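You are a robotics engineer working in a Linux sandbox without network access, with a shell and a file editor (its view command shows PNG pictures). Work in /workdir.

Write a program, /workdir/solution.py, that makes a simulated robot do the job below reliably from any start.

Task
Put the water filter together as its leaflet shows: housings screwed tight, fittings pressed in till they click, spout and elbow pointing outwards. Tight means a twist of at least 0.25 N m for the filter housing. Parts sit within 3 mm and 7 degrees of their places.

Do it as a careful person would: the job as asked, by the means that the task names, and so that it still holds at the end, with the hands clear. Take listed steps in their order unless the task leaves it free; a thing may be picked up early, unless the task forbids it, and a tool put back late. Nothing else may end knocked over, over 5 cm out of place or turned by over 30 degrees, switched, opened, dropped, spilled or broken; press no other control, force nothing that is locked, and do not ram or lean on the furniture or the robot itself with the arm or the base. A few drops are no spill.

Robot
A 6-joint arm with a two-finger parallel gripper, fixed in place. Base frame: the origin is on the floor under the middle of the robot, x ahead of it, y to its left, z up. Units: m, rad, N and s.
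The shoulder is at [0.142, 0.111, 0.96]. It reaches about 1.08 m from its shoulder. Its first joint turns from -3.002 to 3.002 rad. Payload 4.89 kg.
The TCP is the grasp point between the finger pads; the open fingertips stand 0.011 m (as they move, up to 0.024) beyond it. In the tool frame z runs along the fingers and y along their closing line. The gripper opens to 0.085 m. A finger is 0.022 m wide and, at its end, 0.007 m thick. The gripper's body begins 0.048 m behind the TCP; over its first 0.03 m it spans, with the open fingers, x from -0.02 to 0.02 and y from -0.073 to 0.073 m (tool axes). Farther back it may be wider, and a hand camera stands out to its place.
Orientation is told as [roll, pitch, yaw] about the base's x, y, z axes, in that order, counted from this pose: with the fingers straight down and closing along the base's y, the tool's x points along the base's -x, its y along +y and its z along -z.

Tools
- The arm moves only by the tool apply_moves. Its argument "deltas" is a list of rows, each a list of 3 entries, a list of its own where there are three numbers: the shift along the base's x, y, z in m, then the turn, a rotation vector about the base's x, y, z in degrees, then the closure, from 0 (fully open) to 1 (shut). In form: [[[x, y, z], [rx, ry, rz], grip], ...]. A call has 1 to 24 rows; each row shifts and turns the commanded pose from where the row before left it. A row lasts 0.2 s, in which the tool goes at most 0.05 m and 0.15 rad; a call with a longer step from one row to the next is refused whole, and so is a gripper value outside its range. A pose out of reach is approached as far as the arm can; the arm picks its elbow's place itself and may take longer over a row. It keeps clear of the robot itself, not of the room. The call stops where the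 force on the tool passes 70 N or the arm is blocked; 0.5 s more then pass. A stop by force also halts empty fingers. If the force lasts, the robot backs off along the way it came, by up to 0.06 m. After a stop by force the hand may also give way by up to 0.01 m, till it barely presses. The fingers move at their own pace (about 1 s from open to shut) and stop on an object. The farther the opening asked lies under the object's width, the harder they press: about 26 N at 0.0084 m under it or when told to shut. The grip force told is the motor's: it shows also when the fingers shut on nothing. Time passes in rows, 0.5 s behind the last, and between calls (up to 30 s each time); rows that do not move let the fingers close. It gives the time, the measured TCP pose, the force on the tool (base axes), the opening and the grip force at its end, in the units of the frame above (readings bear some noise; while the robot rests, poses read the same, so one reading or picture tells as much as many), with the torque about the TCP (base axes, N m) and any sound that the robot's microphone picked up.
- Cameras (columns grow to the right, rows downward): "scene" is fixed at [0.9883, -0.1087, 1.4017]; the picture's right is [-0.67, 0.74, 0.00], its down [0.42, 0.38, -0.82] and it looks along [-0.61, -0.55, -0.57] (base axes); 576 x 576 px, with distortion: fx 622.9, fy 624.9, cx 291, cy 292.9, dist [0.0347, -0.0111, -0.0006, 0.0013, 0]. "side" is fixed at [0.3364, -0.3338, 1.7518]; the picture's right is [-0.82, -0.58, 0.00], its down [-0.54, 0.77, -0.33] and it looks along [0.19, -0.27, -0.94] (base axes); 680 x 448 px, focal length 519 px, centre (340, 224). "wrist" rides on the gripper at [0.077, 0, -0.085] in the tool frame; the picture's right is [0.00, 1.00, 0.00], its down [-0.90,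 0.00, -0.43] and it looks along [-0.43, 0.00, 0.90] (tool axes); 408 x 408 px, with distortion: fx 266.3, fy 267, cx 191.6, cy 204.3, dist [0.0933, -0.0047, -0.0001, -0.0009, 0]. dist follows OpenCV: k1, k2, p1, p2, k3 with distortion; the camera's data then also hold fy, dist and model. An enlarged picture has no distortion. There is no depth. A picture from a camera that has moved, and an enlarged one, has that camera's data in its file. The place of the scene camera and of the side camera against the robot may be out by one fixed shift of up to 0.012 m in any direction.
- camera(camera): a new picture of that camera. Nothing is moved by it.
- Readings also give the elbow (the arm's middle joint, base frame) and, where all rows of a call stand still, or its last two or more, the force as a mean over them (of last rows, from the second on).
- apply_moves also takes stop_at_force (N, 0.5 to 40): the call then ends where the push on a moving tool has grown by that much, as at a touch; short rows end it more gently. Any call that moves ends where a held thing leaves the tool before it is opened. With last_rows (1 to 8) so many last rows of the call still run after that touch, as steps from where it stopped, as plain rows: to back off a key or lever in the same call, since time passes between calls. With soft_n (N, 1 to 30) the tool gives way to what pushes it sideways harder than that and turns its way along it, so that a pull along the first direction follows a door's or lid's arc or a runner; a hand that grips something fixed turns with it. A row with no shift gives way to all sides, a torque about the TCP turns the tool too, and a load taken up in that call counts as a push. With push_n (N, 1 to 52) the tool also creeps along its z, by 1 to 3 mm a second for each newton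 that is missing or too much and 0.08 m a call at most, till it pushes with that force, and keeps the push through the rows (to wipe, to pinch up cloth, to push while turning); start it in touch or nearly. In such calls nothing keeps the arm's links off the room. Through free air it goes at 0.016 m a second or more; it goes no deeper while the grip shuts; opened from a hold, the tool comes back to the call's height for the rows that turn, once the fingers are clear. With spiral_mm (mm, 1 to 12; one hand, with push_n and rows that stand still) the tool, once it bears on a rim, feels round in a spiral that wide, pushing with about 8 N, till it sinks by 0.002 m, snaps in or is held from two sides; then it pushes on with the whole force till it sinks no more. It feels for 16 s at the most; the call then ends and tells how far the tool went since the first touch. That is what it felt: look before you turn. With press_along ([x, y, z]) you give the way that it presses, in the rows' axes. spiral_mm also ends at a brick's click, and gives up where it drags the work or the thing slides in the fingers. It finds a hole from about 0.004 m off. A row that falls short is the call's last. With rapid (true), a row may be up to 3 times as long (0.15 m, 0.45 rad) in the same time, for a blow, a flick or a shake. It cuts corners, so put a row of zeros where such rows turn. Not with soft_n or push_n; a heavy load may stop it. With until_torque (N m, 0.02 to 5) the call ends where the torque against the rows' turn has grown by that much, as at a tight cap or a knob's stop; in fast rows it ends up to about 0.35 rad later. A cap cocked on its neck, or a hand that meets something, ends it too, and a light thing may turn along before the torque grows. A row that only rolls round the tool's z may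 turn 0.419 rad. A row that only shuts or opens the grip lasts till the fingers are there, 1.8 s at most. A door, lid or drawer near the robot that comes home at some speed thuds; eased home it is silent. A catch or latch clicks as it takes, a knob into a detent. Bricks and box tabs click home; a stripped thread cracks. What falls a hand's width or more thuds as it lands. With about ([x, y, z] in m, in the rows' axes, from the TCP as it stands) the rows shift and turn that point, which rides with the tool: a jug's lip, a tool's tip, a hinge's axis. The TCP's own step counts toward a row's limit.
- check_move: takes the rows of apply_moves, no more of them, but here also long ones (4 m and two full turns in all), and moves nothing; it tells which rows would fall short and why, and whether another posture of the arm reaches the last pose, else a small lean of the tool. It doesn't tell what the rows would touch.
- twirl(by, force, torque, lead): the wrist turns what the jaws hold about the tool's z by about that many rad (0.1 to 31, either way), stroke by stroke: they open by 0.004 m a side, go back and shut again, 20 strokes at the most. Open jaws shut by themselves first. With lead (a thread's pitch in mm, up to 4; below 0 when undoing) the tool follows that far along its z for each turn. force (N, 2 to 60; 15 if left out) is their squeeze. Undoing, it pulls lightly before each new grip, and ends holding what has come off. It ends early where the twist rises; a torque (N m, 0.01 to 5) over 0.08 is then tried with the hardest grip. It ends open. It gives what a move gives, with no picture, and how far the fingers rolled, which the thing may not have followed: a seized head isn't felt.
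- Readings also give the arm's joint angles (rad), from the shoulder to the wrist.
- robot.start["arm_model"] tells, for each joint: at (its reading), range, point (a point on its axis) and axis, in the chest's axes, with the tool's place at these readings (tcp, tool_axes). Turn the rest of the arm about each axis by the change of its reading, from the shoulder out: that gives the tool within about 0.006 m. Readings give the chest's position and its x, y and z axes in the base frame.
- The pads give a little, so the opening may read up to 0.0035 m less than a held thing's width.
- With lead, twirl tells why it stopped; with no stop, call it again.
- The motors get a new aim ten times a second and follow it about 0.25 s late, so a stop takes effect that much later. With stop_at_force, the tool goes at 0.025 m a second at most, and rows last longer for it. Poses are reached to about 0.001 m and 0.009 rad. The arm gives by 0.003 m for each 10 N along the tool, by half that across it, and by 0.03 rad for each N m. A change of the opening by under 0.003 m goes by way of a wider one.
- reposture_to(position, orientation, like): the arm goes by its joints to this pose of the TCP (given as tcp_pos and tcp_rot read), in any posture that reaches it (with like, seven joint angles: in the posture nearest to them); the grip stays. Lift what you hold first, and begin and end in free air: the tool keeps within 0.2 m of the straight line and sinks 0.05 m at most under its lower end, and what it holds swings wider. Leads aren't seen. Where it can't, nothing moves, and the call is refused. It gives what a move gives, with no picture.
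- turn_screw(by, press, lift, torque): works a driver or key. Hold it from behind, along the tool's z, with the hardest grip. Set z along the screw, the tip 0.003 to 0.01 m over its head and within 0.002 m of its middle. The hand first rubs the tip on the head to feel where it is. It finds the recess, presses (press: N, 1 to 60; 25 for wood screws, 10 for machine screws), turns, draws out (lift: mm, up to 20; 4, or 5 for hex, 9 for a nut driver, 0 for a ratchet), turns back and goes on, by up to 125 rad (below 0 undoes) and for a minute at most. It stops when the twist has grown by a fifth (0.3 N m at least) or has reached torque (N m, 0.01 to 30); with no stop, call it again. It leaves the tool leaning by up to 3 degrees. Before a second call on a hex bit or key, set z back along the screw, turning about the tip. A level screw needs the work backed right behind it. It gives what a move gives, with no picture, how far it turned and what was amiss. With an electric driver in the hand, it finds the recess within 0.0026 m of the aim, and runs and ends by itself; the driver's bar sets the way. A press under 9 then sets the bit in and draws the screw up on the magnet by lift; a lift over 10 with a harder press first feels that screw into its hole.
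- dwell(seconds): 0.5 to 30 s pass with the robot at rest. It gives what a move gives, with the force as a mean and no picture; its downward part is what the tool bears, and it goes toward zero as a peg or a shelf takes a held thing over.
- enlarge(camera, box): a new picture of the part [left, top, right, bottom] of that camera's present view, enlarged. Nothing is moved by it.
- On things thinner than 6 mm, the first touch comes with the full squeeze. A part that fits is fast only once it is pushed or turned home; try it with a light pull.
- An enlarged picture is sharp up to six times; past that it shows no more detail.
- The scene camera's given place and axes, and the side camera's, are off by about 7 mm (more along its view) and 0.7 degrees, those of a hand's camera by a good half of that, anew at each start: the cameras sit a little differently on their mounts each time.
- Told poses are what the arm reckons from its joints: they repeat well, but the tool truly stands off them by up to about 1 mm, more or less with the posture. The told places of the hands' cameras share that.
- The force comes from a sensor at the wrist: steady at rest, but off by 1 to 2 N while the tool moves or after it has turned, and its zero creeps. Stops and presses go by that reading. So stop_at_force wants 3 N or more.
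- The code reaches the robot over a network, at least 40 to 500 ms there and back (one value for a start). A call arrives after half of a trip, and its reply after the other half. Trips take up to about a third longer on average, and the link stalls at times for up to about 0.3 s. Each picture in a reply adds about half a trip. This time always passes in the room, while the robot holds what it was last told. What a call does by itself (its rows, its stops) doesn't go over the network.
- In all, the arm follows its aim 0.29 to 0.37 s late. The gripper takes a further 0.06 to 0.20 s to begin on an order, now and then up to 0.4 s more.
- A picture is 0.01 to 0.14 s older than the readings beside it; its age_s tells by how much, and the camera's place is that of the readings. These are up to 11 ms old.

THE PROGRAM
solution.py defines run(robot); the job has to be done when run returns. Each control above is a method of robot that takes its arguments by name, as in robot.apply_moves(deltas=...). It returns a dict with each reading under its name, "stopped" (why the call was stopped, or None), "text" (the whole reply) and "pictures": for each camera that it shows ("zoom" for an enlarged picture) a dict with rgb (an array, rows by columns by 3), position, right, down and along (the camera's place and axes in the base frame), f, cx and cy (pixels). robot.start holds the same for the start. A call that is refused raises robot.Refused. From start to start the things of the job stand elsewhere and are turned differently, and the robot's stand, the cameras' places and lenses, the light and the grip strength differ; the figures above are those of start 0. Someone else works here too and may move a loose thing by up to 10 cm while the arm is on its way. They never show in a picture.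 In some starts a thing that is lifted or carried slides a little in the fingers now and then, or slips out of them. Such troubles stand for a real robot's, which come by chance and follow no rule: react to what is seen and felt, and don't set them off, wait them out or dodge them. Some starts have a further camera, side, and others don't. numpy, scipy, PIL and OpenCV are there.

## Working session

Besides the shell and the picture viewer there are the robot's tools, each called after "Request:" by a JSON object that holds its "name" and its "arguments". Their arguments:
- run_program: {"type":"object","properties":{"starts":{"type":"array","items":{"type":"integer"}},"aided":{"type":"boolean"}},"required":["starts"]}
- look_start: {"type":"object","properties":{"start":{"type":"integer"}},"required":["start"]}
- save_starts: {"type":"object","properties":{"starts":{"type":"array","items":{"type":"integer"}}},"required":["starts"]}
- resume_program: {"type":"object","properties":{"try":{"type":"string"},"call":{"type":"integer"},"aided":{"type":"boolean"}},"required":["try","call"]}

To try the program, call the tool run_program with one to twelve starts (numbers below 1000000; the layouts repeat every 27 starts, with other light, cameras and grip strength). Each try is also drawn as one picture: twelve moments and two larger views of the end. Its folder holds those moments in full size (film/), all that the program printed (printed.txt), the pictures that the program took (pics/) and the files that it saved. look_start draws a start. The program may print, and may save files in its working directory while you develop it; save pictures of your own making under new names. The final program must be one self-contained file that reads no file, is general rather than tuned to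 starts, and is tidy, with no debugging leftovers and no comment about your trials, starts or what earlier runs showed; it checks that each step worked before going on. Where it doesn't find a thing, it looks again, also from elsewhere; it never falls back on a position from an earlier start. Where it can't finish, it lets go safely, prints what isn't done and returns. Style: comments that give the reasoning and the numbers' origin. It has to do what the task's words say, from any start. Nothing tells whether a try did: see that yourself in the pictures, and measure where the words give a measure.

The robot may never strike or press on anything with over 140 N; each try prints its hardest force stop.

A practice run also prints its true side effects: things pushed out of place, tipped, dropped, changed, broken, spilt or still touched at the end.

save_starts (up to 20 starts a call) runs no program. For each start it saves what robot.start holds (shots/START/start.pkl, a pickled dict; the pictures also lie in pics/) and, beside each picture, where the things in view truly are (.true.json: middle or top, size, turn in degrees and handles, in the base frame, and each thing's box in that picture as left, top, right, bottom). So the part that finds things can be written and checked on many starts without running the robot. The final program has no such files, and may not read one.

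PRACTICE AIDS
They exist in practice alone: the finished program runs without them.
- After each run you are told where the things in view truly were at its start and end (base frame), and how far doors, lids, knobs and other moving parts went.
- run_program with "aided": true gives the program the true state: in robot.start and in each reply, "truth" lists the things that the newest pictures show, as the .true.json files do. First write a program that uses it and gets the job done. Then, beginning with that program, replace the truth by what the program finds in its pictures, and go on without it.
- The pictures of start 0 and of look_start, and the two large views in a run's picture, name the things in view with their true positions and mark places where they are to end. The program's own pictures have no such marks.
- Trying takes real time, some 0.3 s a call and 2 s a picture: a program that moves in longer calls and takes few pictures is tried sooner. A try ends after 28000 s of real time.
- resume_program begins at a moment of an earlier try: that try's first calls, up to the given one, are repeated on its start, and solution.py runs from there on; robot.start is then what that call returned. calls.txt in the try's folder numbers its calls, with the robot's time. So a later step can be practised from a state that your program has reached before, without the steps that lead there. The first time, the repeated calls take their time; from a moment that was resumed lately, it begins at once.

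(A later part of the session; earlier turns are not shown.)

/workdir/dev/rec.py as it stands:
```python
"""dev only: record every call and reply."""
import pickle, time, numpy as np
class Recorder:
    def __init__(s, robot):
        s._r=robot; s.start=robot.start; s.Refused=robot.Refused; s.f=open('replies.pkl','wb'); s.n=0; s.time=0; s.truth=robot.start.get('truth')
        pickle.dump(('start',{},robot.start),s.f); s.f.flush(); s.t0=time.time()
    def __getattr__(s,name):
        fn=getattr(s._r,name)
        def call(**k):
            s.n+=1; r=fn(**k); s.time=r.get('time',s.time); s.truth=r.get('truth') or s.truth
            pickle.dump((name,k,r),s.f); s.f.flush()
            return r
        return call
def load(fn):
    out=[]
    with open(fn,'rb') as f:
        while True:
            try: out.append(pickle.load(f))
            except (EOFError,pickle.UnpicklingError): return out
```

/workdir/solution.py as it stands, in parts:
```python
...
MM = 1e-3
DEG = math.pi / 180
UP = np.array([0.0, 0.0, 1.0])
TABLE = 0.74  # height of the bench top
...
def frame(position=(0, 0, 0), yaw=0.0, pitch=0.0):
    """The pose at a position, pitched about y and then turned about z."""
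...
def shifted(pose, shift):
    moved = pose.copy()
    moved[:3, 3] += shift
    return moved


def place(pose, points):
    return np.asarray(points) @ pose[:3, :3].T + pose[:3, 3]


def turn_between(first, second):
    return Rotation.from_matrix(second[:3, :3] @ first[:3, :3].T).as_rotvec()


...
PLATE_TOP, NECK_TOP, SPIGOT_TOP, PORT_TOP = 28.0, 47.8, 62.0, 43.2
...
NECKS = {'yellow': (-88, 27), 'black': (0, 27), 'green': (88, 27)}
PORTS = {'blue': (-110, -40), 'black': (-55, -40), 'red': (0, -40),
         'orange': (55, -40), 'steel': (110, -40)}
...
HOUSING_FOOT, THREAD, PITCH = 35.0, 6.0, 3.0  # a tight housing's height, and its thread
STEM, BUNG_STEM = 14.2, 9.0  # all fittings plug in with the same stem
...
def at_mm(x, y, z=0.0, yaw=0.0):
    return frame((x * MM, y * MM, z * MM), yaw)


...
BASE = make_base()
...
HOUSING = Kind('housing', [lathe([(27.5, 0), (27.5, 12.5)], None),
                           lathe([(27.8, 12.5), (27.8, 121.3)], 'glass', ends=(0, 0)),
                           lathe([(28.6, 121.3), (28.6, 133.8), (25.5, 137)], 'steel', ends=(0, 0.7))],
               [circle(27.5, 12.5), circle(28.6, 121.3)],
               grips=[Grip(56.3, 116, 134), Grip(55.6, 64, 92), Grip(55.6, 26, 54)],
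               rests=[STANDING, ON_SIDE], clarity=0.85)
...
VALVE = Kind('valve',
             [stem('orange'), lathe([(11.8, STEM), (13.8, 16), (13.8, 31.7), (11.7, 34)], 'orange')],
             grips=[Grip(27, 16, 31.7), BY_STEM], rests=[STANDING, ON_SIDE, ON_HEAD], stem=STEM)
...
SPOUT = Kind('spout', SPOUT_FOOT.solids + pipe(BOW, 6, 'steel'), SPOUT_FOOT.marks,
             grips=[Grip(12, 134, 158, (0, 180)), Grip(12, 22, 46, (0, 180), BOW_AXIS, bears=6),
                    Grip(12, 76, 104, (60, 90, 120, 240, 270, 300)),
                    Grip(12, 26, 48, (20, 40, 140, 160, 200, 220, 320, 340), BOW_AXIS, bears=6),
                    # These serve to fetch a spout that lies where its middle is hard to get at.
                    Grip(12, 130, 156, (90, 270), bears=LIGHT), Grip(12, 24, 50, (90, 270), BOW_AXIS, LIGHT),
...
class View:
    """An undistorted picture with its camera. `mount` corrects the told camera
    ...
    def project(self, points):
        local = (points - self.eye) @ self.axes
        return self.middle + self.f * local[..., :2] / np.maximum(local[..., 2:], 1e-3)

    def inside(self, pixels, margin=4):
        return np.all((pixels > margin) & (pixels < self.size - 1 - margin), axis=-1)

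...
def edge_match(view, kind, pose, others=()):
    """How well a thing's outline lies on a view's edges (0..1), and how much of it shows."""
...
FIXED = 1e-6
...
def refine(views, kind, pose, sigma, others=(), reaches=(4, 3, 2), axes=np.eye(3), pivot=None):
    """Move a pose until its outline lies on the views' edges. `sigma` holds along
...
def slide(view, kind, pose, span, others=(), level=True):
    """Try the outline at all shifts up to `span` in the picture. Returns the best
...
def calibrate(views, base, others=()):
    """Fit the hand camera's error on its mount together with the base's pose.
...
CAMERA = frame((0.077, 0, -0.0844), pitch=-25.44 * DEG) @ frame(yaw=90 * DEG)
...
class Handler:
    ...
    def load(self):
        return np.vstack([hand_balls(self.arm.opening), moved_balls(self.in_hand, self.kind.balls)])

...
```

View /workdir/m.png

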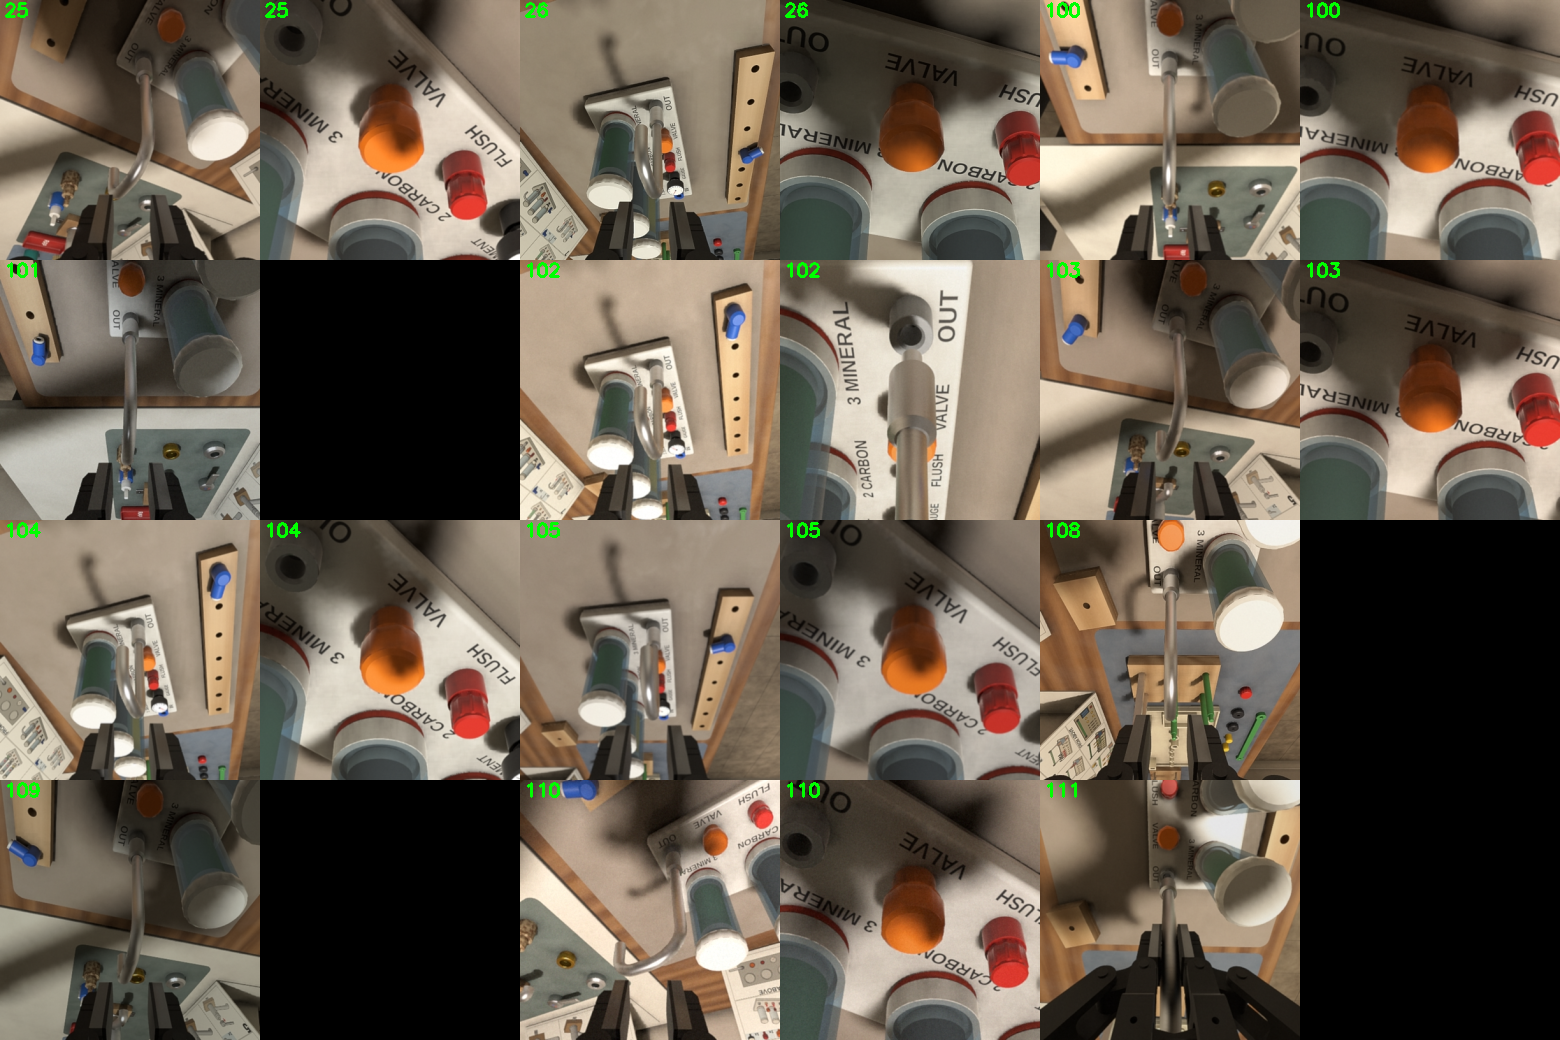

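```bash
cd /workdir/dev; cat > x.py <<'E'
from tools import *
import glob,json
T={'040_start25':(.541,.543,-90),'040_start26':(.547,.545,-91),'040_start100':(.549,.444,-91),'040_start101':(.396,-.663,179),'040_start102':(.445,-.599,179),'040_start103':(.557,.487,-92),
'041_start104':(.444,-.599,180),'041_start105':(.538,.476,-84),'041_start108':(.462,-.661,0),'041_start109':(.559,.506,-89),'041_start110':(.445,-.648,179),'041_start111':(.441,-.570,1)}
def rd(f):
    p=json.load(open(f)); p['rgb']=cv2.imread(f[:-4]+'png')[...,::-1].copy(); return p
for run,(x,y,a) in list(T.items())[int(sys.argv[1])::2]:
    base=frame((x,y,TABLE),a*DEG); fs=sorted(glob.glob(f'/workdir/runs/{run}/pics/*zoom.json'),key=lambda f:int(f.split('/')[-1].split('_')[0]))
    mount,_=calibrate([View(rd(f)) for f in fs[:56]],base)
    V=[View(rd(f),mount) for f in fs[-75:]]; late=V[-40:]
    base=refine([v for v in late if v.inside(v.project(base[:3,3]))],BASE,base,(3*MM,3*MM,FIXED,FIXED,FIXED,1*DEG),[(s,base@at_mm(u,w,HOUSING_FOOT)) for u,w in NECKS.values() for s in HOUSING.solids],(6,4,3,2))
    out=run[9:]
    for kind,paint,pool in ((SPOUT,'steel',V[-18:]),(VALVE,'orange',late)):
        home=base@at_mm(*PORTS[paint],PORT_TOP-STEM); c=place(home,kind.centre)
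        U=[v for v in pool if v.inside(v.project(c)) and (c-v.eye)@v.axes[:,2]>.05]
        # keep views in which the part shows near its seat, and in which it is not in the fingers
        U=[v for v in U if slide(v,kind,home,7*MM,level=False)[0]>.3 and norm(place(v.told@inv(CAMERA),(0,0,0))-place(home,kind.points),axis=1).min()>.035]
        if not U: out+=f' | {kind.name} no view'; continue
        fits=[refine(U,kind,shifted(home,r*MM*UP),(1*MM,1*MM,5*MM,1*DEG,1*DEG,10*DEG),(),(6,4,3,2),pivot=(0,0,0)) for r in (-4,0,4,8)]
        sc=lambda q:np.mean([edge_match(v,kind,q)[0] for v in U]); q=max(fits,key=sc); t=turn_between(home,q)/DEG
        out+=' | %s n=%d score %.2f heading %+.1f tilt %.1f off %s'%(kind.name,len(U),sc(q),t[2]*(kind is SPOUT),norm(t[:2]),((q-home)[:3,3]/MM).round(1))
    print(out,flush=True)
E
export OMP_NUM_THREADS=1; (python3 x.py 0 & python3 x.py 1; wait); cd ..; md5sum solution.py; cat runs/04[01]_start*/printed.txt | sort | uniq -c
```

```text
26 | spout n=2 score 0.89 heading -0.5 tilt 0.5 off [-0.3  0.1 -0.5] | valve n=6 score 0.60 heading -0.0 tilt 0.8 off [ 0.4 -0.1 -0.1]
25 | spout n=2 score 0.77 heading +0.0 tilt 0.1 off [-0.1 -0.3 -0.7] | valve n=13 score 0.69 heading -0.0 tilt 1.1 off [ 0.5 -0.7 -0.3]
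101 | spout n=1 score 0.86 heading -0.8 tilt 0.3 off [-0.5 -0.3 -1.1] | valve n=14 score 0.65 heading +0.0 tilt 1.6 off [-0.5 -0.8 -0.8]
100 | spout n=2 score 0.85 heading -0.9 tilt 0.3 off [-0.5 -0.8 -0.9] | valve n=6 score 0.68 heading -0.0 tilt 0.8 off [ 0.1 -0.5 -0.2]
103 | spout n=2 score 0.75 heading +0.0 tilt 0.5 off [-0.1  0.2 -1.9] | valve n=5 score 0.76 heading +0.0 tilt 1.9 off [0.1 0.4 0.1]
102 | spout n=3 score 0.67 heading +0.7 tilt 0.3 off [ 0.6  0.3 -1.1] | valve n=7 score 0.55 heading +0.0 tilt 0.8 off [-0.  -0.4 -0.4]
105 | spout n=2 score 0.60 heading -0.3 tilt 0.4 off [ 0.3 -0.2  0.1] | valve n=5 score 0.56 heading -0.0 tilt 0.3 off [ 0.5  0.2 -0.3]
104 | spout n=1 score 0.84 heading -0.4 tilt 0.7 off [ 0.6  0.5 -1.8] | valve n=7 score 0.55 heading +0.0 tilt 1.2 off [ 0.  -0.2  0.6]
109 | spout n=2 score 0.79 heading +0.3 tilt 0.2 off [ 0.1 -0.2 -1. ] | valve n=4 score 0.80 heading -0.0 tilt 1.0 off [0.  0.4 0.3]
108 | spout n=2 score 0.86 heading -0.7 tilt 0.4 off [ 0.4 -2.4 -1.2] | valve n=6 score 0.73 heading +0.0 tilt 0.6 off [ 0.4 -1.5  0.6]
111 | spout n=2 score 0.82 heading +1.2 tilt 0.5 off [-0.3 -0.1  1. ] | valve n=9 score 0.52 heading +0.0 tilt 0.9 off [ 0.1 -0.3  1.1]
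110 | spout n=3 score 0.64 heading +0.3 tilt 0.1 off [ 0.1  0.1 -1.1] | valve n=5 score 0.48 heading +0.0 tilt 0.6 off [ 0.4 -0.3  0.3]
2e867bd90323ebc5a068dd7f09a1671e  solution.py
     12 The filter is assembled.
      1 bung: a bung seems to have moved
      1 carbon cartridge: stopped in row 9: the held thing left the tool; the commanded pose is now the measured one
      1 mineral cartridge: a bung seems to have moved
      1 mineral cartridge: stopped in row 16: the held thing left the tool; the commanded pose is now the measured one
      1 seal: stopped in row 8: the held thing left the tool; the commanded pose is now the measured one
      1 valve: it met something over its seat
```

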